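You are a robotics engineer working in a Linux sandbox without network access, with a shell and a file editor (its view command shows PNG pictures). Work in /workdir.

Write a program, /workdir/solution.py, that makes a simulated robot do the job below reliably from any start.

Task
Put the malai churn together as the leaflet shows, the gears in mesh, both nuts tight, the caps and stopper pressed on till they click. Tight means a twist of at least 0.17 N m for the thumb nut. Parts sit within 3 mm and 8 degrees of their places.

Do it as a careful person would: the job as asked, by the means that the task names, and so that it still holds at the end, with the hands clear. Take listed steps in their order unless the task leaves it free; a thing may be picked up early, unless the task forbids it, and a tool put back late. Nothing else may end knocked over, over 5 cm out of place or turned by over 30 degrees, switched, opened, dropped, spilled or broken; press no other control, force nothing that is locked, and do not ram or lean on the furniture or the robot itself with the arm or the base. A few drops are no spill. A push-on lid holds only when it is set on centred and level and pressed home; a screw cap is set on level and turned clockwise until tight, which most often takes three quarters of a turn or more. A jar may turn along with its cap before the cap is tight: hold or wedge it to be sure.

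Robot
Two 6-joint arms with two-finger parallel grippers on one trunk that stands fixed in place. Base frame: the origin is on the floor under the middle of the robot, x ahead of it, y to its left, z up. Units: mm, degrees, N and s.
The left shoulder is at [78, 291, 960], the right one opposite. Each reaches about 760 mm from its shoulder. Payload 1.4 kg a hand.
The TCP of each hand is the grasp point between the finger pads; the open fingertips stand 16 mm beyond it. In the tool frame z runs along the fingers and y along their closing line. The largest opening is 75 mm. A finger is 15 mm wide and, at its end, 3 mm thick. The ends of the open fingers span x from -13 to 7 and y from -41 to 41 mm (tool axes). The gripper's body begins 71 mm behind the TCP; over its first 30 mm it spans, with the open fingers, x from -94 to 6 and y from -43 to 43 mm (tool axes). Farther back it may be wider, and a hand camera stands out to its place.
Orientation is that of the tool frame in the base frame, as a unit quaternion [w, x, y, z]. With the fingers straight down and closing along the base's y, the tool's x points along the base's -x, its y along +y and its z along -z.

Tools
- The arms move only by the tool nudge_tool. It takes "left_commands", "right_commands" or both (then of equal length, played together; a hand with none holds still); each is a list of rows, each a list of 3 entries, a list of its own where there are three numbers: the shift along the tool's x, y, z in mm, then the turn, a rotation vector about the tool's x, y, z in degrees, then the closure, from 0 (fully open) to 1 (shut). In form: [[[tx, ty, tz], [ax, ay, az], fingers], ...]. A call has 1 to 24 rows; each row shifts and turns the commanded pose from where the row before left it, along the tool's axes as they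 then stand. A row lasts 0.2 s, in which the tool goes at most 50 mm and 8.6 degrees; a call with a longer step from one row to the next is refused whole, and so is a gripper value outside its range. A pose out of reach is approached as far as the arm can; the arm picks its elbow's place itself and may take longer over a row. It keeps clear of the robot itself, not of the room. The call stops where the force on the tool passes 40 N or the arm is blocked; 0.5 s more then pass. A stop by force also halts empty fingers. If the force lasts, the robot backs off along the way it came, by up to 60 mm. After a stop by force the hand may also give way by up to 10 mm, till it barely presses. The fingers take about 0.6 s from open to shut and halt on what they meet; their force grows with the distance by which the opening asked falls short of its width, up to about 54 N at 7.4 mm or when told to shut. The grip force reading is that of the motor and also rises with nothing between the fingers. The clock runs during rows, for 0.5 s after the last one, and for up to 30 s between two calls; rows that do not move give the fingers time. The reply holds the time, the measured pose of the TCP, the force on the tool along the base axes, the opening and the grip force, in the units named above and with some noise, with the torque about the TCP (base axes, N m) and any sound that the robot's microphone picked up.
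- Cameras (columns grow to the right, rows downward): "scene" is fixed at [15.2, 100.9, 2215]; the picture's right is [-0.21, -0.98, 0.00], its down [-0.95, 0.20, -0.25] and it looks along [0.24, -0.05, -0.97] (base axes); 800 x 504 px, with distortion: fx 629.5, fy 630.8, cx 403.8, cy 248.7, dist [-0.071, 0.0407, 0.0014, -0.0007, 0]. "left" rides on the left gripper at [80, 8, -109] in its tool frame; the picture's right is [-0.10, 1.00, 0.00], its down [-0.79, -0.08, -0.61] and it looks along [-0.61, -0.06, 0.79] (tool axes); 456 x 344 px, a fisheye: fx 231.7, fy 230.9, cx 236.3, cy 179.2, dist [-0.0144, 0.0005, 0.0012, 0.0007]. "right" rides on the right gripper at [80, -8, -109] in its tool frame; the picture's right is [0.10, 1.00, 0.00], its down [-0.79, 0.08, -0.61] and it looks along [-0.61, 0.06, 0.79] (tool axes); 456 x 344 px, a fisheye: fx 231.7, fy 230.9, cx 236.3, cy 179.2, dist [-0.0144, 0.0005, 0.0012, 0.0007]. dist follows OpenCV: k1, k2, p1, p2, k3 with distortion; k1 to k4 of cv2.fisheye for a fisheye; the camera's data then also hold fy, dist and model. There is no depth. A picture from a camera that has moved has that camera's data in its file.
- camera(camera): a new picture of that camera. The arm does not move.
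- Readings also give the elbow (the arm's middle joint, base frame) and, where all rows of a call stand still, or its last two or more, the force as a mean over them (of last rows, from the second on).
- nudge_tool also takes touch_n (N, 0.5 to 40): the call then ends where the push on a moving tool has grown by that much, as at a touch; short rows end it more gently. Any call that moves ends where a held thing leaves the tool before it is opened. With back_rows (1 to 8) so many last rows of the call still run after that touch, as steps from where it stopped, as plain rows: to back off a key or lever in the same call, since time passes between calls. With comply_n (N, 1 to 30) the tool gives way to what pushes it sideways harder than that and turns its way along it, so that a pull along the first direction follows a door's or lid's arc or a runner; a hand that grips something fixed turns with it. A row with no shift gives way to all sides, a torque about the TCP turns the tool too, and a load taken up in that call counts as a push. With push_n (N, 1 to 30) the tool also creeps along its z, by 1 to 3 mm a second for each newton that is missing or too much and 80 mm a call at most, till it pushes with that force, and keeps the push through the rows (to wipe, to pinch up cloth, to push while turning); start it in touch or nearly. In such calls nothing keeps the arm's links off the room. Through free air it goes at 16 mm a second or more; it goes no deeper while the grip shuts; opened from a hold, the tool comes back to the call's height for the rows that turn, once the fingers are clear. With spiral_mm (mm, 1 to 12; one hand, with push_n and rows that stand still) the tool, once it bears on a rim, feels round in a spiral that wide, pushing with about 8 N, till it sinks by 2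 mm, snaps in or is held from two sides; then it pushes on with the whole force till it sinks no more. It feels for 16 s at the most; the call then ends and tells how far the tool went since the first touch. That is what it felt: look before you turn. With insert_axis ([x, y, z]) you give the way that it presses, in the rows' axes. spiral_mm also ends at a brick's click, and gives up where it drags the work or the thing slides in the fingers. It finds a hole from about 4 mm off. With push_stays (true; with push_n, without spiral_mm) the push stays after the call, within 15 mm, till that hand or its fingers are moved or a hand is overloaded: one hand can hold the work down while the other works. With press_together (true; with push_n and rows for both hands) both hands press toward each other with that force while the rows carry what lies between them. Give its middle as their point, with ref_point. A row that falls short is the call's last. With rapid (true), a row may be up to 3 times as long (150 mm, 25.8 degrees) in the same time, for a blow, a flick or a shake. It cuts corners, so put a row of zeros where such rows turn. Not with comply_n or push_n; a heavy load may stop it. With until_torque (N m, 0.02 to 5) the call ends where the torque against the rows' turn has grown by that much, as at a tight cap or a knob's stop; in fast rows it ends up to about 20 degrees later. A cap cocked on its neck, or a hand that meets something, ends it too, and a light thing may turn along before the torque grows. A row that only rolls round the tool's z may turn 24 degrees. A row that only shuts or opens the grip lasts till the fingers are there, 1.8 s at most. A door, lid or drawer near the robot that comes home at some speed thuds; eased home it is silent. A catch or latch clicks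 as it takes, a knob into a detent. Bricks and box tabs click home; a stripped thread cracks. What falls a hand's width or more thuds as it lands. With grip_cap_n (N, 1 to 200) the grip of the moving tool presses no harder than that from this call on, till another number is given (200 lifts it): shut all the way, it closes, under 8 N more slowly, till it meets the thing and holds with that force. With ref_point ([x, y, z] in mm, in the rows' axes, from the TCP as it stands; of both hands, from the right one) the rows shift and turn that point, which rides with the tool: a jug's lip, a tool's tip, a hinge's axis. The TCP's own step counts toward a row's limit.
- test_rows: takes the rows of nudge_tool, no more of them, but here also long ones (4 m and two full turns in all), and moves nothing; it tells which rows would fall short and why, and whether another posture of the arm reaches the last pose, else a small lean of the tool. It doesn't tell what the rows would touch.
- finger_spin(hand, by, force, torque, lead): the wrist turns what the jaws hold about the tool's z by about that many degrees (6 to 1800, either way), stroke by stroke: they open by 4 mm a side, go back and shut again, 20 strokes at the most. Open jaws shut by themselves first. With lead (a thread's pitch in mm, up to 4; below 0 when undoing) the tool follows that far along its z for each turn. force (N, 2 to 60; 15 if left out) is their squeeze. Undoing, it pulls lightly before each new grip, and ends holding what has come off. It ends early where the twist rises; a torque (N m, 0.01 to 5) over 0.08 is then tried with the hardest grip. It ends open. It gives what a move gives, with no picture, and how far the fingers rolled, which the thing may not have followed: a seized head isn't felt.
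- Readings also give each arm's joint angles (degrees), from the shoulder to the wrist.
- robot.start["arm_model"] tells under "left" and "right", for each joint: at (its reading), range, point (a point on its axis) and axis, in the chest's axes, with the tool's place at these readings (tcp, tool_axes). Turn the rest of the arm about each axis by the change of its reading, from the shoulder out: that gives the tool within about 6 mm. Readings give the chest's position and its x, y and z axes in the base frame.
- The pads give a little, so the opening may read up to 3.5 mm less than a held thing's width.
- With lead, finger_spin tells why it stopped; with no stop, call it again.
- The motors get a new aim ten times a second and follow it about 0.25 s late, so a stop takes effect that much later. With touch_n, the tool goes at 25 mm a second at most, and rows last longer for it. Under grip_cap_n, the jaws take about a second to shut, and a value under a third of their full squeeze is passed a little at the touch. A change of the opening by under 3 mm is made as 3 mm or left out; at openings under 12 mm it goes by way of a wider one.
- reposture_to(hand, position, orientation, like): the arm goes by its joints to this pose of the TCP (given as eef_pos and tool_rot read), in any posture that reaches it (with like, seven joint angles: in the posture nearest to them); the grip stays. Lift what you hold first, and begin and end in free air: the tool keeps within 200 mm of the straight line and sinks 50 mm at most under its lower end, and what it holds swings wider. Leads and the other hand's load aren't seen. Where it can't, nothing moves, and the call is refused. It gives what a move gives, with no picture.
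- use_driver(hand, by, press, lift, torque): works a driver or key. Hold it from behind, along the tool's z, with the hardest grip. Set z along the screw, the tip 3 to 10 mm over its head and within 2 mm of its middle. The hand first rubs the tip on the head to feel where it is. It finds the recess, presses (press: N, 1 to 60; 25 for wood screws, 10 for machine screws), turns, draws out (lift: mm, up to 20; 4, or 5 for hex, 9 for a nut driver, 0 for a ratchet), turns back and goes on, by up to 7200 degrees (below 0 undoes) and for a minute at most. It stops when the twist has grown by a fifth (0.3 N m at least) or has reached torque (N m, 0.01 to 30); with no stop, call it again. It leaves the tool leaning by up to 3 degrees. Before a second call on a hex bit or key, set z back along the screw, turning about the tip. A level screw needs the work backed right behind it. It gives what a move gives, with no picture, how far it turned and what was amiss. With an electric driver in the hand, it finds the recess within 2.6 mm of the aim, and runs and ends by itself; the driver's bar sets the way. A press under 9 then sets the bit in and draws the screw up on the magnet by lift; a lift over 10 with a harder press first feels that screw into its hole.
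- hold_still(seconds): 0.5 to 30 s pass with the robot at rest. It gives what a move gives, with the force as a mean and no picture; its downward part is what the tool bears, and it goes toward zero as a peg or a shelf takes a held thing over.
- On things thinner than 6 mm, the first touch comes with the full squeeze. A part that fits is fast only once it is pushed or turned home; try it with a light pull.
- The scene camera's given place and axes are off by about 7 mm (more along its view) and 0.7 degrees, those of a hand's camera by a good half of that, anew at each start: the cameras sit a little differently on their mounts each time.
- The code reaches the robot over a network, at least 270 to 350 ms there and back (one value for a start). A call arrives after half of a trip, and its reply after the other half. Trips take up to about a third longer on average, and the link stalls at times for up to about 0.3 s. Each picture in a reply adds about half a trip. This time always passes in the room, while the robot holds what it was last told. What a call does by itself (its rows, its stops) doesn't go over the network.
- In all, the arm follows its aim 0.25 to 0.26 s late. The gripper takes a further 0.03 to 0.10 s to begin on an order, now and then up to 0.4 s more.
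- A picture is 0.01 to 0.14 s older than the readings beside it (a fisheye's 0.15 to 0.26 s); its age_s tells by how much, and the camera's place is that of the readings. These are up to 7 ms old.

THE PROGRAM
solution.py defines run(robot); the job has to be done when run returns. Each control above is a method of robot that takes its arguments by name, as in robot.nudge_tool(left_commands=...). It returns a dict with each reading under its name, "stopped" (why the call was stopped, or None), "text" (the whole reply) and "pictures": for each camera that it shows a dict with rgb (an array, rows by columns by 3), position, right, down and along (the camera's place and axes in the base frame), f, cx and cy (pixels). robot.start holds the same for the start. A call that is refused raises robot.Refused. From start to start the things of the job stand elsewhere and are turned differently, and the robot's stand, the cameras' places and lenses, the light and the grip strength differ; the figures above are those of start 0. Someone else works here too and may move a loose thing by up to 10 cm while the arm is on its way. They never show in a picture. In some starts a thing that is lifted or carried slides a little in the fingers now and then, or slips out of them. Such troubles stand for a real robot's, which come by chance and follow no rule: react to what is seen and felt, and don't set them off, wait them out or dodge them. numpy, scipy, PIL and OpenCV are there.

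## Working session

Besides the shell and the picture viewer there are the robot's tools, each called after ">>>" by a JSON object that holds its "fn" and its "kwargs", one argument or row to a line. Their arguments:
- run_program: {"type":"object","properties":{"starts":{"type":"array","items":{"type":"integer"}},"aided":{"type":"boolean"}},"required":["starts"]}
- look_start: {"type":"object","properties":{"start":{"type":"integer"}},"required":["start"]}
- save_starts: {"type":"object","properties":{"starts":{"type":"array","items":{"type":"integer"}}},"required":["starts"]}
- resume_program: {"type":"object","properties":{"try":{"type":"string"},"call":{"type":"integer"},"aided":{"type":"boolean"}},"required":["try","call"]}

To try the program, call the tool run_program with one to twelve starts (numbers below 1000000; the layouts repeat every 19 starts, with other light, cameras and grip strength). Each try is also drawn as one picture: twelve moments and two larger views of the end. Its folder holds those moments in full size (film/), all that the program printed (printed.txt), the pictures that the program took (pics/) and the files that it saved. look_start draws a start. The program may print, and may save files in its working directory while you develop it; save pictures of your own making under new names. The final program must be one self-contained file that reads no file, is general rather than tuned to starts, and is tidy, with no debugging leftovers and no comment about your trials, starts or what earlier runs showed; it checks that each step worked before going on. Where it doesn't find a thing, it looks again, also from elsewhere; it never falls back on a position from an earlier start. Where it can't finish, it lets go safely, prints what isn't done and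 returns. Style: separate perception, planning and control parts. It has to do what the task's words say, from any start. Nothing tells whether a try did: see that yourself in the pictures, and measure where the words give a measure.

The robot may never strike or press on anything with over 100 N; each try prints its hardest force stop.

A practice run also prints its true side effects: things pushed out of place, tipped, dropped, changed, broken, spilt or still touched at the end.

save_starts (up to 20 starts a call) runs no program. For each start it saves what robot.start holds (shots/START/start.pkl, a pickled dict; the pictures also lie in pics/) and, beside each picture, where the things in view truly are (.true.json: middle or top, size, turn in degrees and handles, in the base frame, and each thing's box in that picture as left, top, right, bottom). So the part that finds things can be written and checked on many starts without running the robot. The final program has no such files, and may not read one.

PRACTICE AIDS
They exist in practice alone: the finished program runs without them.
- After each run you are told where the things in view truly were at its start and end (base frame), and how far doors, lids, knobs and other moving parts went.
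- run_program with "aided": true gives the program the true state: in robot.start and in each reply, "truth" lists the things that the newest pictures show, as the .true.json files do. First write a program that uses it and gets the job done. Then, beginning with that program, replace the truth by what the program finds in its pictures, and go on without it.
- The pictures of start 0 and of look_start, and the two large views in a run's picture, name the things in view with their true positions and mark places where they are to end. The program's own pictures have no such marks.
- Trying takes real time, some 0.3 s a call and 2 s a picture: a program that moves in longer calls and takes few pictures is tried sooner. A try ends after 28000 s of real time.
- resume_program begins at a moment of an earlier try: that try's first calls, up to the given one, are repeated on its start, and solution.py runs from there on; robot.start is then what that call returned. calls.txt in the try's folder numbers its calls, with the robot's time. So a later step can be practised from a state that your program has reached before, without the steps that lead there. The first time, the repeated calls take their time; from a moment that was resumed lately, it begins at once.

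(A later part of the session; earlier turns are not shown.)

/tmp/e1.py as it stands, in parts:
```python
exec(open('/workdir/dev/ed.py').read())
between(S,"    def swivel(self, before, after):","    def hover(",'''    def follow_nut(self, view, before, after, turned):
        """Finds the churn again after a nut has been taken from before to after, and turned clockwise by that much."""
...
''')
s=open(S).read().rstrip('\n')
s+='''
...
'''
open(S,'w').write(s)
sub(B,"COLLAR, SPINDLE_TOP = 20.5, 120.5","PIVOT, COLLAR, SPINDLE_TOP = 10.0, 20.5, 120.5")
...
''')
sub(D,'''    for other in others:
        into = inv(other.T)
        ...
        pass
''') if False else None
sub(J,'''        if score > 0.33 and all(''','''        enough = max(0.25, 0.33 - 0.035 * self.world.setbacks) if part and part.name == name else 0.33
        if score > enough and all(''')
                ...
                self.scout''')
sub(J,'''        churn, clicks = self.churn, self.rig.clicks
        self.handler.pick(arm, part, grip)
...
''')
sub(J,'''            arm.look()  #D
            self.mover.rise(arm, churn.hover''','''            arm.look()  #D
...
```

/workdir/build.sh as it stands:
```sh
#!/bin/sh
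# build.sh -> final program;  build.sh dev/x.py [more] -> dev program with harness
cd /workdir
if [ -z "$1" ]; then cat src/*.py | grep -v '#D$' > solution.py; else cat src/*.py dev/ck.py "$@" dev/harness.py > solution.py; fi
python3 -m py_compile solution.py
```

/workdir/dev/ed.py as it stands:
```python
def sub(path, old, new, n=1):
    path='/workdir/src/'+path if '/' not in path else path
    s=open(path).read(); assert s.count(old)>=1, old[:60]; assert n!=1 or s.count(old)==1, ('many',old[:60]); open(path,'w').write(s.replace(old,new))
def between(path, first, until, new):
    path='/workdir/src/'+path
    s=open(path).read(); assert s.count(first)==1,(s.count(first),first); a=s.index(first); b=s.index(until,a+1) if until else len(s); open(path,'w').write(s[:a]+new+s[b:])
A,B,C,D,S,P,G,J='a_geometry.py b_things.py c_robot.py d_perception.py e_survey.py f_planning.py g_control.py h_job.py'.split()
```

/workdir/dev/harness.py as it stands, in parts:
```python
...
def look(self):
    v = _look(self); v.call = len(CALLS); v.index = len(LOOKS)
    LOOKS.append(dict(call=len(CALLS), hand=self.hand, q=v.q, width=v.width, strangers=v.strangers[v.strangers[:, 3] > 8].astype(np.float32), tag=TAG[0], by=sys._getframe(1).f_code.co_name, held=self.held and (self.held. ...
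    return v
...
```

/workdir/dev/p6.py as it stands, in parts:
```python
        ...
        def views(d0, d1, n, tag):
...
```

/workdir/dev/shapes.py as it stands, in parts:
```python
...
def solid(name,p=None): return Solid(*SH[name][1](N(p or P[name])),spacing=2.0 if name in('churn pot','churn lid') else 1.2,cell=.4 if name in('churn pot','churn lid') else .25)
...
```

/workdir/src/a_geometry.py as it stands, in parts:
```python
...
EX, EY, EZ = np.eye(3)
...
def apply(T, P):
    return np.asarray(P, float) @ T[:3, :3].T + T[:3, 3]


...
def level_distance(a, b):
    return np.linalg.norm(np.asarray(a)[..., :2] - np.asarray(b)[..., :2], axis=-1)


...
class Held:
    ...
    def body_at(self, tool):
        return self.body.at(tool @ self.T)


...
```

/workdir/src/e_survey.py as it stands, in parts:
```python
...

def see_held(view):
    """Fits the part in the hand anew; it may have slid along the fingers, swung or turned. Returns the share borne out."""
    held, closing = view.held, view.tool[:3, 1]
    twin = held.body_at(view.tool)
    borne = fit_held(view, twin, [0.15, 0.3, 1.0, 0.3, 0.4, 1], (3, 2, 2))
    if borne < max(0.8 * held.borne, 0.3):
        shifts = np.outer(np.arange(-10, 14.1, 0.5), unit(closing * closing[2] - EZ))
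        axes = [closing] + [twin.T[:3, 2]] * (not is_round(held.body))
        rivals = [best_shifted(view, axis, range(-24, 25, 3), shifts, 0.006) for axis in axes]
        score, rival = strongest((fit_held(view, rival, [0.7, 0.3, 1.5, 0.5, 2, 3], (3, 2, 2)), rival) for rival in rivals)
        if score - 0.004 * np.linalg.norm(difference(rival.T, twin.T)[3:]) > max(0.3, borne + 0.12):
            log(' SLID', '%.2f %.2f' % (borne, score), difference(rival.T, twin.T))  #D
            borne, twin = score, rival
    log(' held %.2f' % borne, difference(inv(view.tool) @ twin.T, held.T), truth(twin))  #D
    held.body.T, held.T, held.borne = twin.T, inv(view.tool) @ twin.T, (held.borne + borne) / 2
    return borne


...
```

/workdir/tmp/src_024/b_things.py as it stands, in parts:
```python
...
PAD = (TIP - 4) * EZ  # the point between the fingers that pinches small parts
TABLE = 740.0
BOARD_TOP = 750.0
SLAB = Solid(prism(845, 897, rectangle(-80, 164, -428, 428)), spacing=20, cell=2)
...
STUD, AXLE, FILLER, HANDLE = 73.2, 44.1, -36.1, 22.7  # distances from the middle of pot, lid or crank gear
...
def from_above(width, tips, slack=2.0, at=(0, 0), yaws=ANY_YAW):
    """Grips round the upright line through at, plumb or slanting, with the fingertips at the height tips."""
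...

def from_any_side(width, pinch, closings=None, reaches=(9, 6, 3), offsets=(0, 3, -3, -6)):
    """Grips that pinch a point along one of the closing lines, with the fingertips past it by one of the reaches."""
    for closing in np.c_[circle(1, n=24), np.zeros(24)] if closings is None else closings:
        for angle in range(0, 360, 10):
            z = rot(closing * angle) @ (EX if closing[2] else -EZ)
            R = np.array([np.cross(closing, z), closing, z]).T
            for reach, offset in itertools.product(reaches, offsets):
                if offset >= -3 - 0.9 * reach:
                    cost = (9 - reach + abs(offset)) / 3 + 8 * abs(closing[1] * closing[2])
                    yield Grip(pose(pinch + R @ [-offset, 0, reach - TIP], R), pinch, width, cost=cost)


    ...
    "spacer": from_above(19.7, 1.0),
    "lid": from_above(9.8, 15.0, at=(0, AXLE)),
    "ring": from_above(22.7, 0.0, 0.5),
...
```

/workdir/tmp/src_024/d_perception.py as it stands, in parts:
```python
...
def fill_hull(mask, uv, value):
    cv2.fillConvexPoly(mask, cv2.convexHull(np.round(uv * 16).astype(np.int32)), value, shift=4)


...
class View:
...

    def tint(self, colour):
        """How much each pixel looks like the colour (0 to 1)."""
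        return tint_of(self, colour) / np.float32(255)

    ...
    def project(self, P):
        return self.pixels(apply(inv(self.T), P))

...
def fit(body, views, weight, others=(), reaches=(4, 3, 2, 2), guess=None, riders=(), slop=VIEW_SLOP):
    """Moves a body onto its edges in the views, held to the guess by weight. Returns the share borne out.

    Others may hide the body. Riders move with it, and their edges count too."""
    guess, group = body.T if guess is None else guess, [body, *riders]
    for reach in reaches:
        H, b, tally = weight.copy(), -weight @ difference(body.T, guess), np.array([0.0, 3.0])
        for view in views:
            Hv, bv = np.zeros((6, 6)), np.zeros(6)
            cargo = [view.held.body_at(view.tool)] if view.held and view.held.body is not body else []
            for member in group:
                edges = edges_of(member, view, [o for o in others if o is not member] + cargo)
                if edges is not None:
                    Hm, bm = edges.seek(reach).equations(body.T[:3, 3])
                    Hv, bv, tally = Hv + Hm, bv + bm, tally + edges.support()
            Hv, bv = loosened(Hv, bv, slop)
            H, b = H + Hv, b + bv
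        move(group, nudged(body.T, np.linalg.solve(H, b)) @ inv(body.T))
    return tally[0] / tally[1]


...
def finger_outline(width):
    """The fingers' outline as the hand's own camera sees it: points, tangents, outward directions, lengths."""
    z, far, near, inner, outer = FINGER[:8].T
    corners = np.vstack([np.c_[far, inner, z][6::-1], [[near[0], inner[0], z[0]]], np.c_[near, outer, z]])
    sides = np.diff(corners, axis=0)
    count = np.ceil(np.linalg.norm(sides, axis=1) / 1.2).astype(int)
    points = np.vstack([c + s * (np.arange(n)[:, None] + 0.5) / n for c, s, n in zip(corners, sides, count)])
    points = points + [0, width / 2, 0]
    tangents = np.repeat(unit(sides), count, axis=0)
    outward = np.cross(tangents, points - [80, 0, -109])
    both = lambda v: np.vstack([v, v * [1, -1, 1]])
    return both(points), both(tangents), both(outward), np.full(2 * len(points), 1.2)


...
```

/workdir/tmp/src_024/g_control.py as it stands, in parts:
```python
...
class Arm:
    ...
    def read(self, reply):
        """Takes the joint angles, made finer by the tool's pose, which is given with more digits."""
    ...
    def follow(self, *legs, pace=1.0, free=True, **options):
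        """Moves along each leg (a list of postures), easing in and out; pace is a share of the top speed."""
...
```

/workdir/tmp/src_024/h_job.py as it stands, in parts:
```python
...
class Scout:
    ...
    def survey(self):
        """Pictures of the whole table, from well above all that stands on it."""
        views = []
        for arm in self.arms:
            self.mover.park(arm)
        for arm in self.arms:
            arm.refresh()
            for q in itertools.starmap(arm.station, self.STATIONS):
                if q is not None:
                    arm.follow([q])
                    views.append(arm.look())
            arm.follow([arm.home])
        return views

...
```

```bash
cd /workdir/src; sed -n 331,620p h_job.py
```

```text
        else:
            raise Trouble(f"the {part.name} does not go into its place")
        self.handler.let_go(arm)
        part.T = churn.seat(place, yaw, place.drop if place.home == "screw" else 0.0)
        churn.add(part, place)
        self.unsure.add(part)
        self.mover.rise(arm, churn.hover(place, yaw)[2, 3] - part.T[2, 3] - 5)
        view = arm.look()
        in_sight = churn.see(view)
        seated, raised, _ = churn.check(part, place, [view])
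        if self.rig.clicks > clicks if place.home == "click" else in_sight and seated > max(0.28, raised - 0.1):
            self.unsure.remove(part)
        if part.name == "crank":
            churn.refit(part, [view], information([0.3, 0.3, 0.3, 0.3, 0.3, 4]), reaches=(4, 3, 2, 2))
        log('PLACED', part.name, 'UNSURE' * (part in self.unsure), truth(part))  #D

    def find_astray(self, part, place):
        """Looks closely at a part in its place. Returns it as it lies if it is not down on its seat."""
        seated, raised, twin = self.churn.check(part, place, self.scout.look_at(part.middle, part.solid.radius + 5))
        if max(seated, raised) < 0.15 and part.middle[2] > TABLE + RIM:
            self.churn.remove(place)
            raise Missing(part)
        x = difference(twin.T, part.T)
        if place.home == "screw" and tilt(twin.T) < 6 and twin.T[2, 3] < self.churn.seat(place, 0, place.drop + 3.5)[2, 3]:
            return None
        return twin if raised > max(0.3, seated + 0.08) and (x[2] > 2.5 or np.linalg.norm(x[3:]) > 6) else None

    def reclaim(self, place):
        """Looks whether a lost part has fallen into its place. Tells whether it has."""
        yaw = self.churn.yaws(place)[0]
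        part = Body(place.name, SOLIDS[place.name], self.churn.seat(place, yaw, place.drop * (place.home == "screw")))
        views = self.scout.look_at(part.middle, part.solid.radius + 5)
        seated, raised, twin = self.churn.check(part, place, views)
        score, body = strongest([(seated, part), (raised, twin)])
        found = score > 0.3 and (place.name not in KINDS or likeness(body, views, self.churn.parts) > 0.4)
        if found:
            self.world.parts.append(part)
            self.churn.add(part, place)
            self.unsure.add(part)
        return found

    def push(self, part, place):
        """Presses on a part's top with the fingertips, astride the spindle if that runs through it. Tells whether it clicked."""
        plan = strongest((*placing, arm) for arm in self.rig.arms
                         for placing in placings(self.world, arm, part, self.churn, place))
        if plan is None:
            raise Trouble(f"neither arm can press the {part.name} home")
        _, grip, yaw, arm = plan
        clicks, tips, R = self.rig.clicks, EZ * TIP, (self.churn.seat(place, yaw) @ grip.T)[:3, :3]
        top = lambda above: apply(part.T, EZ * (part.solid.high[2] - 1 + above))
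        self.mover.travel_to(arm, pose(top(45) - R @ tips, R))
        arm.open_to(13 * (place.home == "push"))
        self.churn.see(arm.look())
        self.mover.glide(arm, pose(top(12) - R @ tips, R))
        self.handler.come_down(arm, tips, top(0), 1.0)
        for force in (14, 22, 30):
            if self.rig.clicks == clicks:
                arm.press(force)
        self.mover.rise(arm, 45)
        log('PUSHED', self.rig.clicks > clicks, truth(part))  #D
        return self.rig.clicks > clicks

    def make_sure(self, part, place):
        """Presses a doubtful part home if it is one for that, and takes it off the churn's list if it still is not."""
        astray = self.find_astray(part, place)
        if place.pressed and (tilt(astray.T) < 8 if astray else place.home == "click"):
            astray = None if self.push(part, place) else self.find_astray(part, place)
        self.unsure.remove(part)
        if astray:
            self.churn.remove(place)
            part.T, part.flat = astray.T, False
            raise Trouble(f"the {part.name} is not down in its place")

    def finish(self, place):
        part = self.churn.filled[place]
        if part in self.unsure:
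            self.make_sure(part, place)
        if place.home == "screw":
            self.screw(part, place)

    def take_nut(self, arm, nut, skip, force):
        """Winds the open hand back round a nut on its stud, and grips it. Returns the postures that turn it from there."""
        self.churn.see(arm.look())
        point = apply(nut.T, NUT_PINCH)
        stroke = Planner(self.world, arm, NUT_OPENING, [nut]).stroke(point)
        if len(stroke) < 5:
            raise Trouble("there is no room to turn the nut")
        now = int(np.argmin([abs(q[5] - arm.q[5]) for q in stroke]))
        first = min(skip, len(stroke) - 5)
        arm.follow(stroke[first:now + 1][::-1] or stroke[now:first + 1], free=False)
        self.handler.come_down(arm, PAD, point, 1.5)
        arm.shut(force)
        log(' shut', apply(arm.T, PAD) - point, arm.width, truth(nut))  #D
        if not arm.grips(UPRIGHT_GRIPS["nut"][0].width):
            arm.open_to(NUT_OPENING)
            self.unsure.add(nut)
            raise Trouble("the nut is not where it was on its stud")
        return stroke[first + 1:]

    def run_down(self, arm, stroke, high, idle):
        """Turns a nut lightly, piece by piece, and notes the twist in idle. Returns how far, and whether it met its seat."""
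        start, before = apply(arm.T, PAD), arm.q[5]
        piece, most_drift = (11, 6.0) if high else (4, 4.5)
        for k in range(0, len(stroke), piece):
            try:
                arm.follow(stroke[k:k + piece], free=False)
            except Halted:
                return arm.q[5] - before, True
            drift = level_distance(apply(arm.T, PAD), start)
            log('  turned j6 %.0f drift %.1f twist %.2f' % (arm.q[5], drift, arm.twist), arm.width)  #D
            if drift > most_drift or len(idle) > 3 and arm.twist > np.median(idle) + 0.08:
                return arm.q[5] - before, True
            idle.append(arm.twist)
        return arm.q[5] - before, False

    def screw(self, nut, place):
        """Runs a nut down its stud, stroke by stroke, and tightens it."""
        churn, mover = self.churn, self.mover
        strokes = [(arm, Planner(self.world, arm, NUT_OPENING, [nut]).stroke(apply(nut.T, NUT_PINCH))) for arm in self.rig.arms[::-1]]
        arm, stroke = max(strokes, key=lambda option: min(len(option[1]), 14))
        if not stroke:
            raise Trouble("neither arm can turn the nut")
        nearest_posture = min(stroke, key=lambda q: abs(q[5] - arm.q[5]))
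        mover.travel_to(arm, shifted(arm.kin.fk(nearest_posture), 24 * EZ))
        arm.open_to(NUT_OPENING)
        if not churn.see(arm.look()):
            raise Missing(churn["pot"])
        height, idle, seated = (nut.T[2, 3] - churn.seat(place, 0)[2, 3]), [], False
        while height > -4:
            if seated:
                self.take_nut(arm, nut, 6, 200)
                rest, before = np.median(idle or [0.12]), apply(arm.T, PAD)
                twist, turned = arm.wring(PAD, rest + 1.5 * TIGHT)
                if level_distance(apply(arm.T, PAD), before) > 6:
                    churn.swivel(before, apply(arm.T, PAD))
                tight, seated = twist >= rest + 1.25 * TIGHT, twist >= rest + 0.5 * TIGHT
                log('WRUNG %.2f over %.2f, turned %.0f, height %.1f' % (twist, rest, turned, height))  #D
            else:
                stroke = self.take_nut(arm, nut, 0, 15)
                (turned, seated), tight = self.run_down(arm, stroke, height > 1.8, idle), False
            arm.relax()
            arm.open_to(NUT_OPENING)
            arm.refresh()
            height -= max(turned, 60) / 360 * PITCH
            nut.T = churn.seat(place, 0, 0.0 if tight else max(height, 0.0))
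            if tight:
                break
        mover.rise(arm, 35)
        churn.see(arm.look())
        log('SCREWED', tight, truth(nut))  #D
        if not tight:
            self.unsure.add(nut)
            raise Trouble("the nut does not come tight")


# ======================================================================================================
# The job: the leaflet's steps
# ======================================================================================================

class Job:
    def __init__(self, robot):
        self.rig, self.world = Rig(robot), World()
        self.mover = Mover(self.rig, self.world)
        self.scout, self.handler = Scout(self.mover), Handler(self.mover)
        self.churn = Churn(self.scout.get_bearings())
        self.fitter = Fitter(self.handler, self.scout, self.churn)
        self.doubtful, self.pot_moves = None, 0

    def arms_for(self, part):
        return sorted(self.rig.arms, key=lambda arm: level_distance(part.middle, arm.kin.foot))

    def bring_pot(self):
        """Moves the empty pot within easy reach of both arms, if it is not."""
        pot = self.churn["pot"]
        plan = plan_pot(self.world, self.rig.arms, pot)
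        log('POT', pot.T[:3, 3], plan and (plan[1].hand, plan[3][:3, 3]))  #D
        if plan:
            _, arm, grip, T = plan
            self.pot_moves += 1
            self.handler.pick(arm, pot, grip)
            self.handler.put_down(arm, T)
            self.churn.views = []
            if not self.churn.see(arm.look()):
                raise Missing(pot)

    def restage(self, parts, place):
        """Puts one of the parts down anew, so that it can be taken to its place."""
        takers = [arm for arm in self.arms_for(parts[0]) if any(placings(self.world, arm, parts[0], self.churn, place))]
        for graze, part in itertools.product((0.0, 1.5, 3.0), parts if takers else ()):
            for arm in self.arms_for(part):
                plans = plan_restage(self.world, arm, part, takers[0], graze)
                if plans:
                    _, grip, T = plans[0]
                    log('RESTAGE', part.name, 'tilt %.0f -> %.0f' % (tilt(part.T), tilt(T)), 'score %.1f' % plans[0][0], T[:3, 3], 'cost %.1f graze %.1f' % (grip.cost, graze))  #D
                    self.handler.pick(arm, part, grip)
                    self.handler.put_down(arm, T)
                    self.scout.find_again(part, True)
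                    return
        self.doubtful = parts[0]
        raise Trouble(f"there is no way to take the {place.name} to its place")

    def advance(self, place):
        """Does the next thing toward filling a place."""
        parts = [part for part in self.world.named(place.name) if part not in self.churn.parts]
        if not parts:
            if not self.fitter.reclaim(place):
                self.scout.find_anywhere(place.name)
            return
        parts.sort(key=lambda part: tilt(part.T))
        for part in parts:
            for arm in self.arms_for(part):
                plan = plan_mount(self.world, arm, part, self.churn, place)
                if plan:
                    log('MOUNT', arm.hand, 'score %.1f lean %.0f' % (plan[0], lean(plan[1].T)))  #D
                    self.fitter.mount(arm, part, plan[1], place, plan[2])
                    return
        self.restage(parts, place)

    def recover(self):
        """Empties the hands after a mishap, and finds again what is in doubt."""
        nearby = False
        for arm in self.rig.arms:
            if arm.held:
                self.doubtful = arm.held.body
                nearby = self.handler.unload(arm)
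        part, self.doubtful = self.doubtful, None
        if part is self.churn["pot"]:
            self.scout.find_churn(self.churn)
        elif part in self.world.parts:
            self.scout.find_again(part, nearby)

    def do(self, place):
        """Fills a place. Tells whether that worked."""
        log('=====', place.name, ck(self))  #D
        self.world.setbacks = 0
        for _ in range(12):
            try:
                self.recover()
                if not self.churn.filled and self.pot_moves < 3:
                    self.bring_pot()
                if place not in self.churn.filled:
                    self.advance(place)
                if place in self.churn.filled:
                    self.fitter.finish(place)
                    return True
            except Trouble as trouble:
                self.world.setbacks += 1
                if isinstance(trouble, Missing):
                    self.doubtful = trouble.part
                log('TROUBLE', trouble, ck(self))  #D
        return False

    def leave(self):
        """Puts down what is still held, and takes the hands clear."""
        for arm, _ in itertools.product(self.rig.arms, range(3)):
            try:
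                if arm.held:
                    self.handler.unload(arm)
                self.mover.park(arm)
            except Trouble as trouble:
                print("While leaving:", trouble)


def run(robot):
    job = Job(robot)
    done = sum(1 for _ in itertools.takewhile(job.do, LEAFLET_STEPS))
    job.leave()
    if done < len(LEAFLET_STEPS):
        print("Not fitted:", ", ".join(place.name for place in LEAFLET_STEPS[done:]))
    else:
        print("The churn is put together.")
```

```bash
cd /workdir; python3 - <<'EOF'
src=open('/tmp/e1.py').read()
i=src.index("s=open(S).read()")
rest=src[i:].replace("open(S).read()","open('/workdir/src/'+S).read()").replace("open(S,'w')","open('/workdir/src/'+S,'w')")
a=rest.index("sub(D,'''    for other in others:"); b=rest.index("if False else None")+len("if False else None\n")
rest=rest[:a]+rest[b:]
a=rest.index("sub(J,'''        churn, clicks = self.churn, self.rig.clicks"); b=rest.index("sub(J,'''            arm.look()  #D")
rest=rest[:a]+rest[b:]
exec("exec(open('/workdir/dev/ed.py').read())\n"+rest)
EOF
tail -c 300 src/e_survey.py | cat -A | tail -3; cat dev/s2.py; cat dev/s4.py; cat dev/ck.py; cat dev/harness.py
```

```text
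T))$
        self.refit(spindle, self.views, information([0.3, 0.3, 0.2, 0.35, 0.35, 1.5], None, PIVOT * EZ))$
        log(' spindle', 'yaw %.1f' % heading((inv(pot.T) @ spindle.T)[:3, 0]), 'top', (apply(spindle.T, EZ * SPINDLE_TOP) - top)[:2], shifts[np.argmax(scores)][:2], truth(spindle)[-24:])  #D$
exec(open('/workdir/dev/off.py').read())
import re
def replay(run, names=('paddle','spacer','lid')):
    """yields (call, churn, view, truth) for views in which a part is held over the churn"""
    L=load_run(run); lines=open(L['path']+'/log.txt').read().split('\n')
    cks=[(int(m[1]),l) for l in lines for m in [re.search(r'ck_(\d+) ',l)] if m]
    seen={int(m[1]) for l in lines for m in [re.match(r'\[(\d+) \d+s\]  (pot 0|POT UNSEEN)',l)] if m}
    cur=None
    for lk in L['looks']:
        c=lk['call']
        if c in seen and lk['held'] and lk['held'][0] in names:
            k=max(n for n,_ in cks if n<c)
            if k!=cur: cur=k; job=load_ck(f"{L['path']}/ck_{k}.pkl"); job.churn.views=[]
            v=view_of(L,lk); v.held=Held(Body(lk['held'][0],SOLIDS[lk['held'][0]],np.eye(4)),None,lk['held'][1])
            yield c,job.churn,v,{t['name']:t for t in L['calls'][c-1][2].get('truth') or []}
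if __name__=='__main__':
    _l=log; log=lambda *a:None
    ims=[]
    for run,calls in (('024_start17',(290,293,311,314,373,376)),('024_start3',(316,319,340,343,481)),('024_start10',(396,399,438,452,468)),('024_start8',(212,292,319,322))):
        for c,ch,v,tr in replay(run):
            if c>max(calls): break
            ch.see(v)
            if c in calls:
                sp=ch['spindle']; d=np.array(tr['churn spindle']['centre'])-tr['churn pot']['centre'] if 'churn spindle' in tr else [9,9]
                ims.append(zoom(v,apply(sp.T,EZ*90),40,260,[b for b in ch.parts if b.name!='pot'],ch.parts+[v.held.body_at(v.tool)],text=f'{run[9:]} {c} {d[0]:.0f},{d[1]:.0f}',gain=1.2))
    sheet(ims,5,'a')
exec(open('/workdir/dev/s3.py').read().split("for run in")[0])
ims=[]
for run in ['023_start1','023_start17']+['024_start%d'%k for k in (3,8,9,10,15,17)]:
    L=load_run(run); lines=open(L['path']+'/log.txt').read().split('\n'); print(run)
    cks=[int(m[1]) for l in lines for m in [re.search(r'=====.*ck_(\d+) ',l)] if m]
    for l in lines:
        m=re.match(r'\[(\d+) \d+s\] PLACED (spindle|paddle|spacer|lid|ring) (?!cap)',l)
        if not m: continue
        c=int(m[1]); k=[n for n in cks if n>=c]
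        if not k: continue
        ch=load_ck(f"{L['path']}/ck_{k[0]}.pkl").churn; ch.views=[]
        v=view_of(L,next(lk for lk in L['looks'] if lk['call']==c)); ch.see(v); tr={t['name']:t for t in L['calls'][c-1][2]['truth']}
        if 'churn spindle' not in tr: continue
        d=(np.array(tr['churn spindle']['centre'])-tr['churn pot']['centre'])[:2]*2.2; o=''
        for riders in (0,1):
            sh,s,n=scores(ch,[v],riders); k=np.argmax(s); k0=np.argmin(np.linalg.norm(sh,axis=1))
            o+=f' | {sh[k][:2]} {s[k]*n:.1f} gain {(s[k]-s[k0])*n:.1f} n{n:.0f}'
        print(' ',c,m[2],d,tr['churn spindle']['tilt'],o)
        if tr['churn spindle']['tilt']>1 or np.linalg.norm(sh[k])>2.5: ims.append(zoom(v,apply(ch['spindle'].T,EZ*90),36,260,[ch['spindle']],ch.parts,text=f'{run[9:]} {c} {d[0]:.0f},{d[1]:.0f}',gain=1.2))
sheet(ims[:10],5,'a')
# ---- checkpoints ----
import pickle, zlib, io, os, glob
def picture_file(d, v):
    fs = sorted((f for f in glob.glob(getattr(v, 'folder', d) + '/pics/*.png') if not f.split('/')[-1].startswith('000')), key=lambda f: int(f.split('/')[-1].split('_')[0]))
    v.folder = getattr(v, 'folder', d); return fs[v.index]
def _named():
    d = {('S', k): v for k, v in SOLIDS.items()}; d.update({('S', 'SLAB'): SLAB, ('S', 'BOARD'): BOARD, ('S', 'LEAFLET'): LEAFLET})
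    d.update({('P', k): v for k, v in enumerate(LEAFLET_STEPS)})
    d.update({('C', k): v for k, v in globals().items() if isinstance(v, type) and v.__module__ == Body.__module__})
    return d
def _new(c): return c.__new__(c)
def save_ck(obj, path):
    ids = {id(v): k for k, v in _named().items()}; ids[id(_new)] = ('F', '_new')
    class P(pickle.Pickler):
        def persistent_id(s, o):
            if type(o).__name__ in ('Logged', 'FakeRobot'): return ('R', 0)
            return ids.get(id(o))
        def reducer_override(s, o):
            if id(type(o)) in ids and not isinstance(o, (type, Exception)):
                st = dict(o.__dict__)
                if isinstance(o, View): st['light'] = None
                return _new, (type(o),), st
            return NotImplemented
    f = io.BytesIO(); P(f).dump(obj); open(path, 'wb').write(zlib.compress(f.getvalue(), 1))
def load_ck(path, robot=None):
    d = _named(); d[('R', 0)] = robot; made = []
    def new(c): o = c.__new__(c); made.append(o); return o
    d[('F', '_new')] = new
    class U(pickle.Unpickler):
        def persistent_load(s, k): return d[tuple(k)]
    obj = U(io.BytesIO(zlib.decompress(open(path, 'rb').read()))).load()
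    for o in made:
        if isinstance(o, View): o.rgb = cv2.imread(picture_file(os.path.dirname(path), o))[..., ::-1].copy(); o.light = cv2.GaussianBlur(LINEAR[o.rgb], (0, 0), 0.6)
    return obj
# ---- dev harness ----
import pickle, time, traceback, os, sys
cv2.setNumThreads(1)
np.set_printoptions(precision=2, suppress=True, linewidth=170)
CALLS, LOOKS, NOTES, TAG = [], [], [], [None]
LOGF = open('log.txt', 'w')
TROUBLES, T0 = [], time.time()
class Enough(BaseException): pass
def log(*a):
    print(f'[{len(CALLS)} {time.process_time():.0f}s]', *a, *([f'wall {time.time() - T0:.0f}'] if a[0] == '=====' else []), file=LOGF, flush=True)
    if a[0] == '=====': TROUBLES.append(0)
    if a[0] in ('TROUBLE', 'RESTAGE'): TROUBLES.append(TROUBLES.pop() + (1 if a[0] == 'TROUBLE' else 0.5) if TROUBLES else 1)
    if TROUBLES and TROUBLES[-1] >= 4 or len(CALLS) > 2300: raise Enough()
class Logged:
    def __init__(s, robot): s.robot = robot; s.start = robot.start; s.Refused = robot.Refused; s.truth = {}; s.note(robot.start)
    def note(s, r):
        seen = {}
        for t in r.get('truth') or []: seen.setdefault(t['name'], []).append(t)
        s.truth.update(seen)
    def __getattr__(s, name):
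        def f(**kw):
            r = getattr(s.robot, name)(**kw); s.note(r)
            k = {a: b for a, b in r.items() if a != 'pictures' and (a != 'text' or r['stopped'] or 'heard' in b or name not in ('nudge_tool', 'camera'))}
            k['pictures'] = {c: {a: b for a, b in p.items() if a != 'rgb'} for c, p in (r.get('pictures') or {}).items()}
            CALLS.append((name, kw, k)); return r
        return f
_look = Arm.look
def look(self):
    v = _look(self); v.call = len(CALLS); v.index = len(LOOKS)
    LOOKS.append(dict(call=len(CALLS), hand=self.hand, q=v.q, width=v.width, strangers=v.strangers[v.strangers[:, 3] > 8].astype(np.float32), tag=TAG[0], by=sys._getframe(1).f_code.co_name, held=self.held and (self.held.body.name, self.held.T.copy()), white=self.white, errors=self.kin.errors.copy(), mount=self.mount.copy(), strain=self.aim - self.reading))
    return v
Arm.look = look
_learn = Friction.learn
def learn(self, way, load, lead):
    NOTES.append(('friction', id(self), way.copy(), load.copy(), lead.copy(), self.lead(way, load))); _learn(self, way, load, lead)
Friction.learn = learn
SENDS = []
_send = Arm.send
def send(self, aims, **o):
    rec = dict(hand=self.hand, by=sys._getframe(1).f_code.co_name, call=len(CALLS), aim0=self.aim.copy(), r0=self.reading.copy(), q0=self.q.copy(), aims=np.array(aims), way=self.way.copy(),
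               held=self.held.body.name if self.held else None, burden=self.burden, terms=self.friction.terms.copy(), goal=sys._getframe(1).f_locals.get('last'), load=self.kin.gravity(self.q))
    try: return _send(self, aims, **o)
    finally: rec.update(r1=self.reading.copy(), q1=self.q.copy(), load1=self.kin.gravity(self.q), force=self.force.copy()); SENDS.append(rec)
Arm.send = send
AB = {'churn pot':'pot','churn spindle':'spindle','churn paddle':'paddle','paddle spacer':'spacer','churn lid':'lid','brass bush':'bush','small gear':'gear','thrust ring':'ring','crank gear':'crank','axle cap':'axle cap','spindle cap':'spindle cap','filler stopper':'stopper','thumb nut':'nut'}
ROBOT = [None]
def truth(part):
    ts = [t for k, v in ROBOT[0].truth.items() if AB.get(k) == part.name for t in v]
    if not ts: return ''
    t = min(ts, key=lambda t: np.linalg.norm(part.middle - t['centre']))
    return 'TRUE %s yaw %d tilt %d err %s' % (t['centre'], t['yaw'], t.get('tilt', 0), (part.middle - t['centre']).round(1))
def ck(job):
    save_ck(job, f'ck_{len(CALLS)}.pkl'); return f'ck_{len(CALLS)} rss {resource.getrusage(0).ru_maxrss // 1024}'
import resource
_run = run
def run(robot):
    lg = ROBOT[0] = Logged(robot)
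    try: _run(lg)
    except Enough: print('ENOUGH', len(CALLS))
    except Exception: TROUBLES.clear(); log(traceback.format_exc()); print(traceback.format_exc()[-150:])
    finally:
        st = {a: b for a, b in robot.start.items() if a != 'pictures'}
        st['pictures'] = {c: {a: b for a, b in p.items() if a != 'rgb'} for c, p in (robot.start.get('pictures') or {}).items()}
        pickle.dump(dict(start=st, calls=CALLS, looks=LOOKS, notes=NOTES, sends=SENDS), open('log.pkl', 'wb'))
```

```bash
cd /workdir; cat > /tmp/e2.py <<'EOF'
exec(open('/workdir/dev/ed.py').read())
sub(D,'''    def tint(self, colour):
''','''    def past_cargo(self):
        """A copy of this view in which the part in the hand is not valid either."""
        view, covered = copy.copy(self), np.zeros_like(self.valid)
        for z0, z1, loops in self.held.body.solid.prisms if self.held else ():
            corners = [[*xy, z] for xy in loops[0][0] for z in (z0, z1)]
            fill_hull(covered, self.project(apply(self.tool @ self.held.T, corners)), 1)
        view.valid = self.valid * (1 - cv2.dilate(covered, cv2.getStructuringElement(cv2.MORPH_ELLIPSE, (7, 7))))
        return view

    def tint(self, colour):
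''')
sub(D,'''            cargo = [view.held.body_at(view.tool)] if view.held and view.held.body is not body else []
''','')
sub(D,"[o for o in others if o is not member] + cargo)","[o for o in others if o is not member])")
sub(J,'''        see_held(view)
        return view
''','''        see_held(view)
        return view.past_cargo()
''')
sub(J,'''                    arm.follow([q])
                    views.append(arm.look())
''','''                    arm.follow([q])
                    views.append(arm.look().past_cargo())
''')
sub(B,'''TABLE = 740.0
''','''CAMERA = np.array([80.0, 0.0, -109.0])  # about where a hand's camera is in the tool frame
TABLE = 740.0
''')
sub(D,"points - [80, 0, -109])","points - CAMERA)")
sub(B,'''def from_any_side(''','''def peering_under(grips):
    """The grips of a wide part, dearer where the camera would stand over it and not see what is beneath."""
    for grip in grips:
        grip.cost += max(0, 110 - level_distance(apply(grip.T, CAMERA), 0 * EZ)) / 12
    return grips


def from_any_side(''')
sub(B,'''from_above(9.8, 15.0, at=(0, AXLE)),''','''peering_under(from_above(9.8, 15.0, at=(0, AXLE))),''')
EOF
python3 /tmp/e2.py; ./build.sh dev/none.py; cat dev/off.py; cat dev/t4.py
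```

```text
"""offline loader: exec src, give fake arms and views from a logged run"""
import glob, pickle, sys, os, time, json
def log(*a): print(*a)
def truth(p): return ''
def ck(j): return ''
for f in sorted(glob.glob('/workdir/src/*.py')): exec(compile(open(f).read(), f, 'exec'))
exec(open('/workdir/dev/ck.py').read())
np.set_printoptions(precision=2, suppress=True, linewidth=190)
class FakeRobot:
    def __init__(s, start): s.start = start
def load_run(path):
    path = glob.glob(f'/workdir/runs/{path}*')[0] if not os.path.isdir(path) else path
    L = pickle.load(open(path + '/log.pkl', 'rb')); L['path'] = path
    files = sorted((f for f in glob.glob(path + '/pics/*.png') if not f.split('/')[-1].startswith('000')), key=lambda f: int(f.split('/')[-1].split('_')[0]))
    for lk, f in zip(L['looks'][::-1], files[::-1]): lk['file'] = f; assert lk['hand'] in f
    L['rig'] = Rig(FakeRobot(L['start']))
    return L
def view_of(L, lk, keep=False):
    arm = L['rig'].arms[HANDS.index(lk['hand'])]
    pic = dict(L['calls'][lk['call'] - 1][2]['pictures'][lk['hand']])
    pic['rgb'] = cv2.imread(lk['file'])[..., ::-1].copy()
    arm.q, arm.width = lk['q'], lk['width']
    arm.mount = lk['mount']
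    if not keep and len(lk['errors']) == 17: arm.kin.errors = lk['errors']
    v = View(pic, arm, lk['strangers']); v.tag, v.call, v.rgb = lk['tag'], lk['call'], pic['rgb']
    return v
def sheet(ims, cols, name, scale=1):
    h = max(i.shape[0] for i in ims); w = max(i.shape[1] for i in ims)
    rows = -(-len(ims) // cols); S = np.zeros((rows * h, cols * w, 3), np.uint8)
    for k, i in enumerate(ims): S[k // cols * h:k // cols * h + i.shape[0], k % cols * w:k % cols * w + i.shape[1]] = i
    if scale != 1: S = cv2.resize(S, None, fx=scale, fy=scale, interpolation=cv2.INTER_AREA if scale < 1 else cv2.INTER_CUBIC)
    cv2.imwrite('/workdir/tmp/' + name + '.png', S[..., ::-1])
def zoom(v, centre, half, size=300, bodies=(), others=(), text=None, gain=1.0, extra=()):
    """crop round a 3d point; half in mm"""
    c = v.project(np.array(centre, float)); hp = half * v.focal[0] / np.linalg.norm(centre - v.T[:3, 3]); k = size / 2 / hp
    M = np.array([[k, 0, size / 2 - k * c[0]], [0, k, size / 2 - k * c[1]]])
    im = cv2.warpAffine(v.rgb, M, (size, size), flags=cv2.INTER_CUBIC)
    if gain != 1: im = (255 * (im / 255.) ** (1 / gain)).astype(np.uint8)
    for b in bodies:
        e = edges_of(b, v, [o for o in others if o is not b])
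        if e is not None:
            for p in e.uv * k + M[:, 2]: cv2.circle(im, tuple(np.rint(p * 16).astype(int).tolist()), 10, (0, 255, 0), -1, cv2.LINE_AA, 4)
    for P, col in extra:
        for p in v.project(np.atleast_2d(P)) * k + M[:, 2]: cv2.circle(im, tuple(np.rint(p * 16).astype(int).tolist()), 14, col, -1, cv2.LINE_AA, 4)
    if text: cv2.putText(im, text, (3, 13), cv2.FONT_HERSHEY_SIMPLEX, .42, (255, 0, 255), 1, cv2.LINE_AA)
    return im
def truth_of(L):
    T={}
    for r in [L['start']]+[c[2] for c in L['calls']]:
        seen={}
        for t in r.get('truth') or []: seen.setdefault(t['name'],[]).append(t)
        for k,v in seen.items(): T.setdefault(k,v)
    return T
def overlay(v, bodies, k=2):
    im = cv2.resize(v.rgb, None, fx=k, fy=k, interpolation=cv2.INTER_CUBIC)
    for b in bodies:
        e = edges_of(b, v, [o for o in bodies if o is not b])
        if e is not None:
            for p in (e.uv + .5) * k - .5: cv2.circle(im, tuple(np.rint(p * 16).astype(int).tolist()), 12, (255, 0, 255), -1, cv2.LINE_AA, 4)
    return im
def dataset(pattern='01[23]_*', recal=False):
    out=[]
    for path in sorted(glob.glob('/workdir/runs/'+pattern)):
        L=load_run(path); arms=L['rig'].arms
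        al=[view_of(L,lk) for lk in L['looks'] if lk['tag']!='mount']; vs=[v for v in al if v.tag=='survey']
        if recal or not os.path.exists(path+'/cal.pkl'):
            boards=[find_board([v for v in vs if v.arm is arm],side)[1] for arm,side in zip(arms,(1,-1))]
            for views,rs in ((vs,(25,18,12,8,5,3,3,2,2)),(al,(5,3,3,2,2,2))):
                for v in al: v.locate()
                calibrate(arms,views,boards,boards,rs)
            pickle.dump(dict(errors=[a.kin.errors for a in arms],boards=[b.T for b in boards]),open(path+'/cal.pkl','wb'))
        c=pickle.load(open(path+'/cal.pkl','rb'))
        for a,e in zip(arms,c['errors']): a.kin.errors=e.copy()
        for v in al: v.locate()
        L['views']=al; L['boards']=[Body('board',BOARD,t) for t in c['boards']]; L['n']=int(path.split('start')[-1])
        L['parts']=[t for t in L['start']['truth'] if 'board' not in t['name'] and 'leaf' not in t['name']]
        out.append(L)
    return out
def near_views(L, c, dmax=215):
    c=np.array(c,float); vs=[v for v in L['views'] if np.linalg.norm(v.T[:3,3]-c)<dmax and v.shows(v.project(c+np.array([[0,0,0],[12,0,0],[-12,0,0],[0,12,0],[0,-12,0]]))).all()]
    return sorted(vs,key=lambda v:np.linalg.norm(v.T[:3,3]-c))
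AB = {'churn pot':'pot','churn spindle':'spindle','churn paddle':'paddle','paddle spacer':'spacer','churn lid':'lid','brass bush':'bush','small gear':'gear','thrust ring':'ring','crank gear':'crank','axle cap':'axle cap','spindle cap':'spindle cap','filler stopper':'stopper','thumb nut':'nut'}
def load_world(n):
    d=pickle.load(open(f'/workdir/tmp/w{n}.pkl','rb')); W=World(); W.front,W.wall=d['front'],d['wall']
    W.fixtures.append(Body('leaflet',LEAFLET,d['leaf'])); W.boards=[Body('board',BOARD,T) for T in d['boards']]
    for name,T,flat in d['parts']: b=Body(name,SOLIDS[name],T); b.flat=flat; W.parts.append(b)
    rig=Rig(FakeRobot(d['start']))
    for a,e,m in zip(rig.arms,d['errors'],d['mounts']): a.kin.errors=e; a.mount=m; a.q=a.home; a.width=40
    return W,rig.arms
def why(pl,T,away=None):
    away = -30 * T[:3, 2] if away is None else away
    for nm,d,lim in (('at',0*EZ,-1.2),('near',5*unit(away),1),('high',away,1)):
        q=pl.kin.ik(shifted(T,d))
        if q is None:
            q=pl.kin.ik(shifted(T,d),-4)
            return nm+' ik '+('far' if q is None else 'j%d'%(1+np.argmin(np.minimum(q-pl.kin.limits[:,0],pl.kin.limits[:,1]-q))))
        if pl.clearance(q,False)<lim:
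            hand=carried(pl.kin.fk(q),pl.hand); upper,fore=pl.kin.link_balls(q); balls=np.vstack([hand,fore])
            c=[((b.distance(balls[:,:3])-balls[:,3]).min(),b.name) for b in pl.world.bodies if b not in pl.ignore]+[((balls[:,2]-balls[:,3]).min()-TABLE,'table'),((balls[:,1]-balls[:,3]).min()-pl.world.wall-10,'wall'),(gap_between(balls,pl.strangers)-8,'other'),(gap_between(hand,upper)+8,'self')]
            return nm+' '+min(c)[1]
    return 'ok'
exec(open('/workdir/dev/off.py').read())
for n in map(int,sys.argv[1:]):
    W,arms=load_world(n); t00=time.time()
    pot=W.parts[0]; t0=time.time(); pl=plan_pot(W,arms,pot)
    print(n,'pot',pot.T[:2,3].round(),'awk %.0f'%awkwardness(pot.T,arms),pl and (pl[1].hand,pl[3][:2,3],'awk %.0f'%awkwardness(pl[3],arms),'lean %.0f'%lean(pl[2].T)),'%.1fs'%(time.time()-t0))
    if pl: pot.T=pl[3]
    ch=Churn(pot)
    for place in LEAFLET_STEPS:
        parts=sorted([p for p in W.parts if p.name==place.name and p not in ch.parts],key=lambda p:tilt(p.T))
        if not parts: print('   missing',place.name); continue
        p=parts[0]; t0=time.time()
        for k in range(3):
            order=sorted(arms,key=lambda a:level_distance(p.middle,a.kin.foot))
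            for arm in order:
                pm=plan_mount(W,arm,p,ch,place)
                if pm: break
            if pm: break
            takers=[a for a in order if any(placings(W,a,p,ch,place))]
            if not takers: print('   NO TAKER',p.name); break
            for graze,arm in itertools.product((0,1.5,3),order):
                pr=plan_restage(W,arm,p,takers[0],graze)
                if pr: pr=pr[0]; break
            print('   restage',p.name,arm.hand,'r %.0f'%level_distance(p.middle,arm.kin.foot),'tilt %.0f'%tilt(p.T),graze,pr and '-> %.0f score %.1f leans %.0f %.0f cost %.1f'%(tilt(pr[2]),pr[0],lean(p.T@pr[1].T),lean(pr[2]@pr[1].T),pr[1].cost),'%.1fs'%(time.time()-t0),flush=True)
            if not pr: break
            T=pr[2]; z=T[:3,2]; tl=tilt(T)
            p.T=pose(T[:3,3],swing(z,EZ if tl<50 else -EZ if tl>130 else unit(z*[1,1,0]))@T[:3,:3])
            if tl>130: p.T=p.T@pose(EZ*2*KINDS[p.name].centre[2],rot(EX*180))
            Pp=apply(p.T,p.solid.points); p.T=shifted(p.T,EZ*(W.ground(Pp)-Pp[:,2]).max())
        if not pm: print('   NO MOUNT',p.name,p.middle)
        elif pm[0]<11: print('   mount',p.name,arm.hand,'%.1f'%pm[0],'lean %.0f'%lean(pm[1].T))
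        p.T=ch.seat(place,pm[2] if pm else place.yaws[0]); ch.add(p,place)
        if p.name=='nut':
            st=[Planner(W,a,47,[p]).stroke(p.T[:3,3]+EZ*9) for a in arms]
            if len(st[1])<21: print('   strokes',[(len(x),x and int(lean(a.kin.fk(x[0])))) for x,a in zip(st,arms)])
    print('   total %.0fs'%(time.time()-t00))
```

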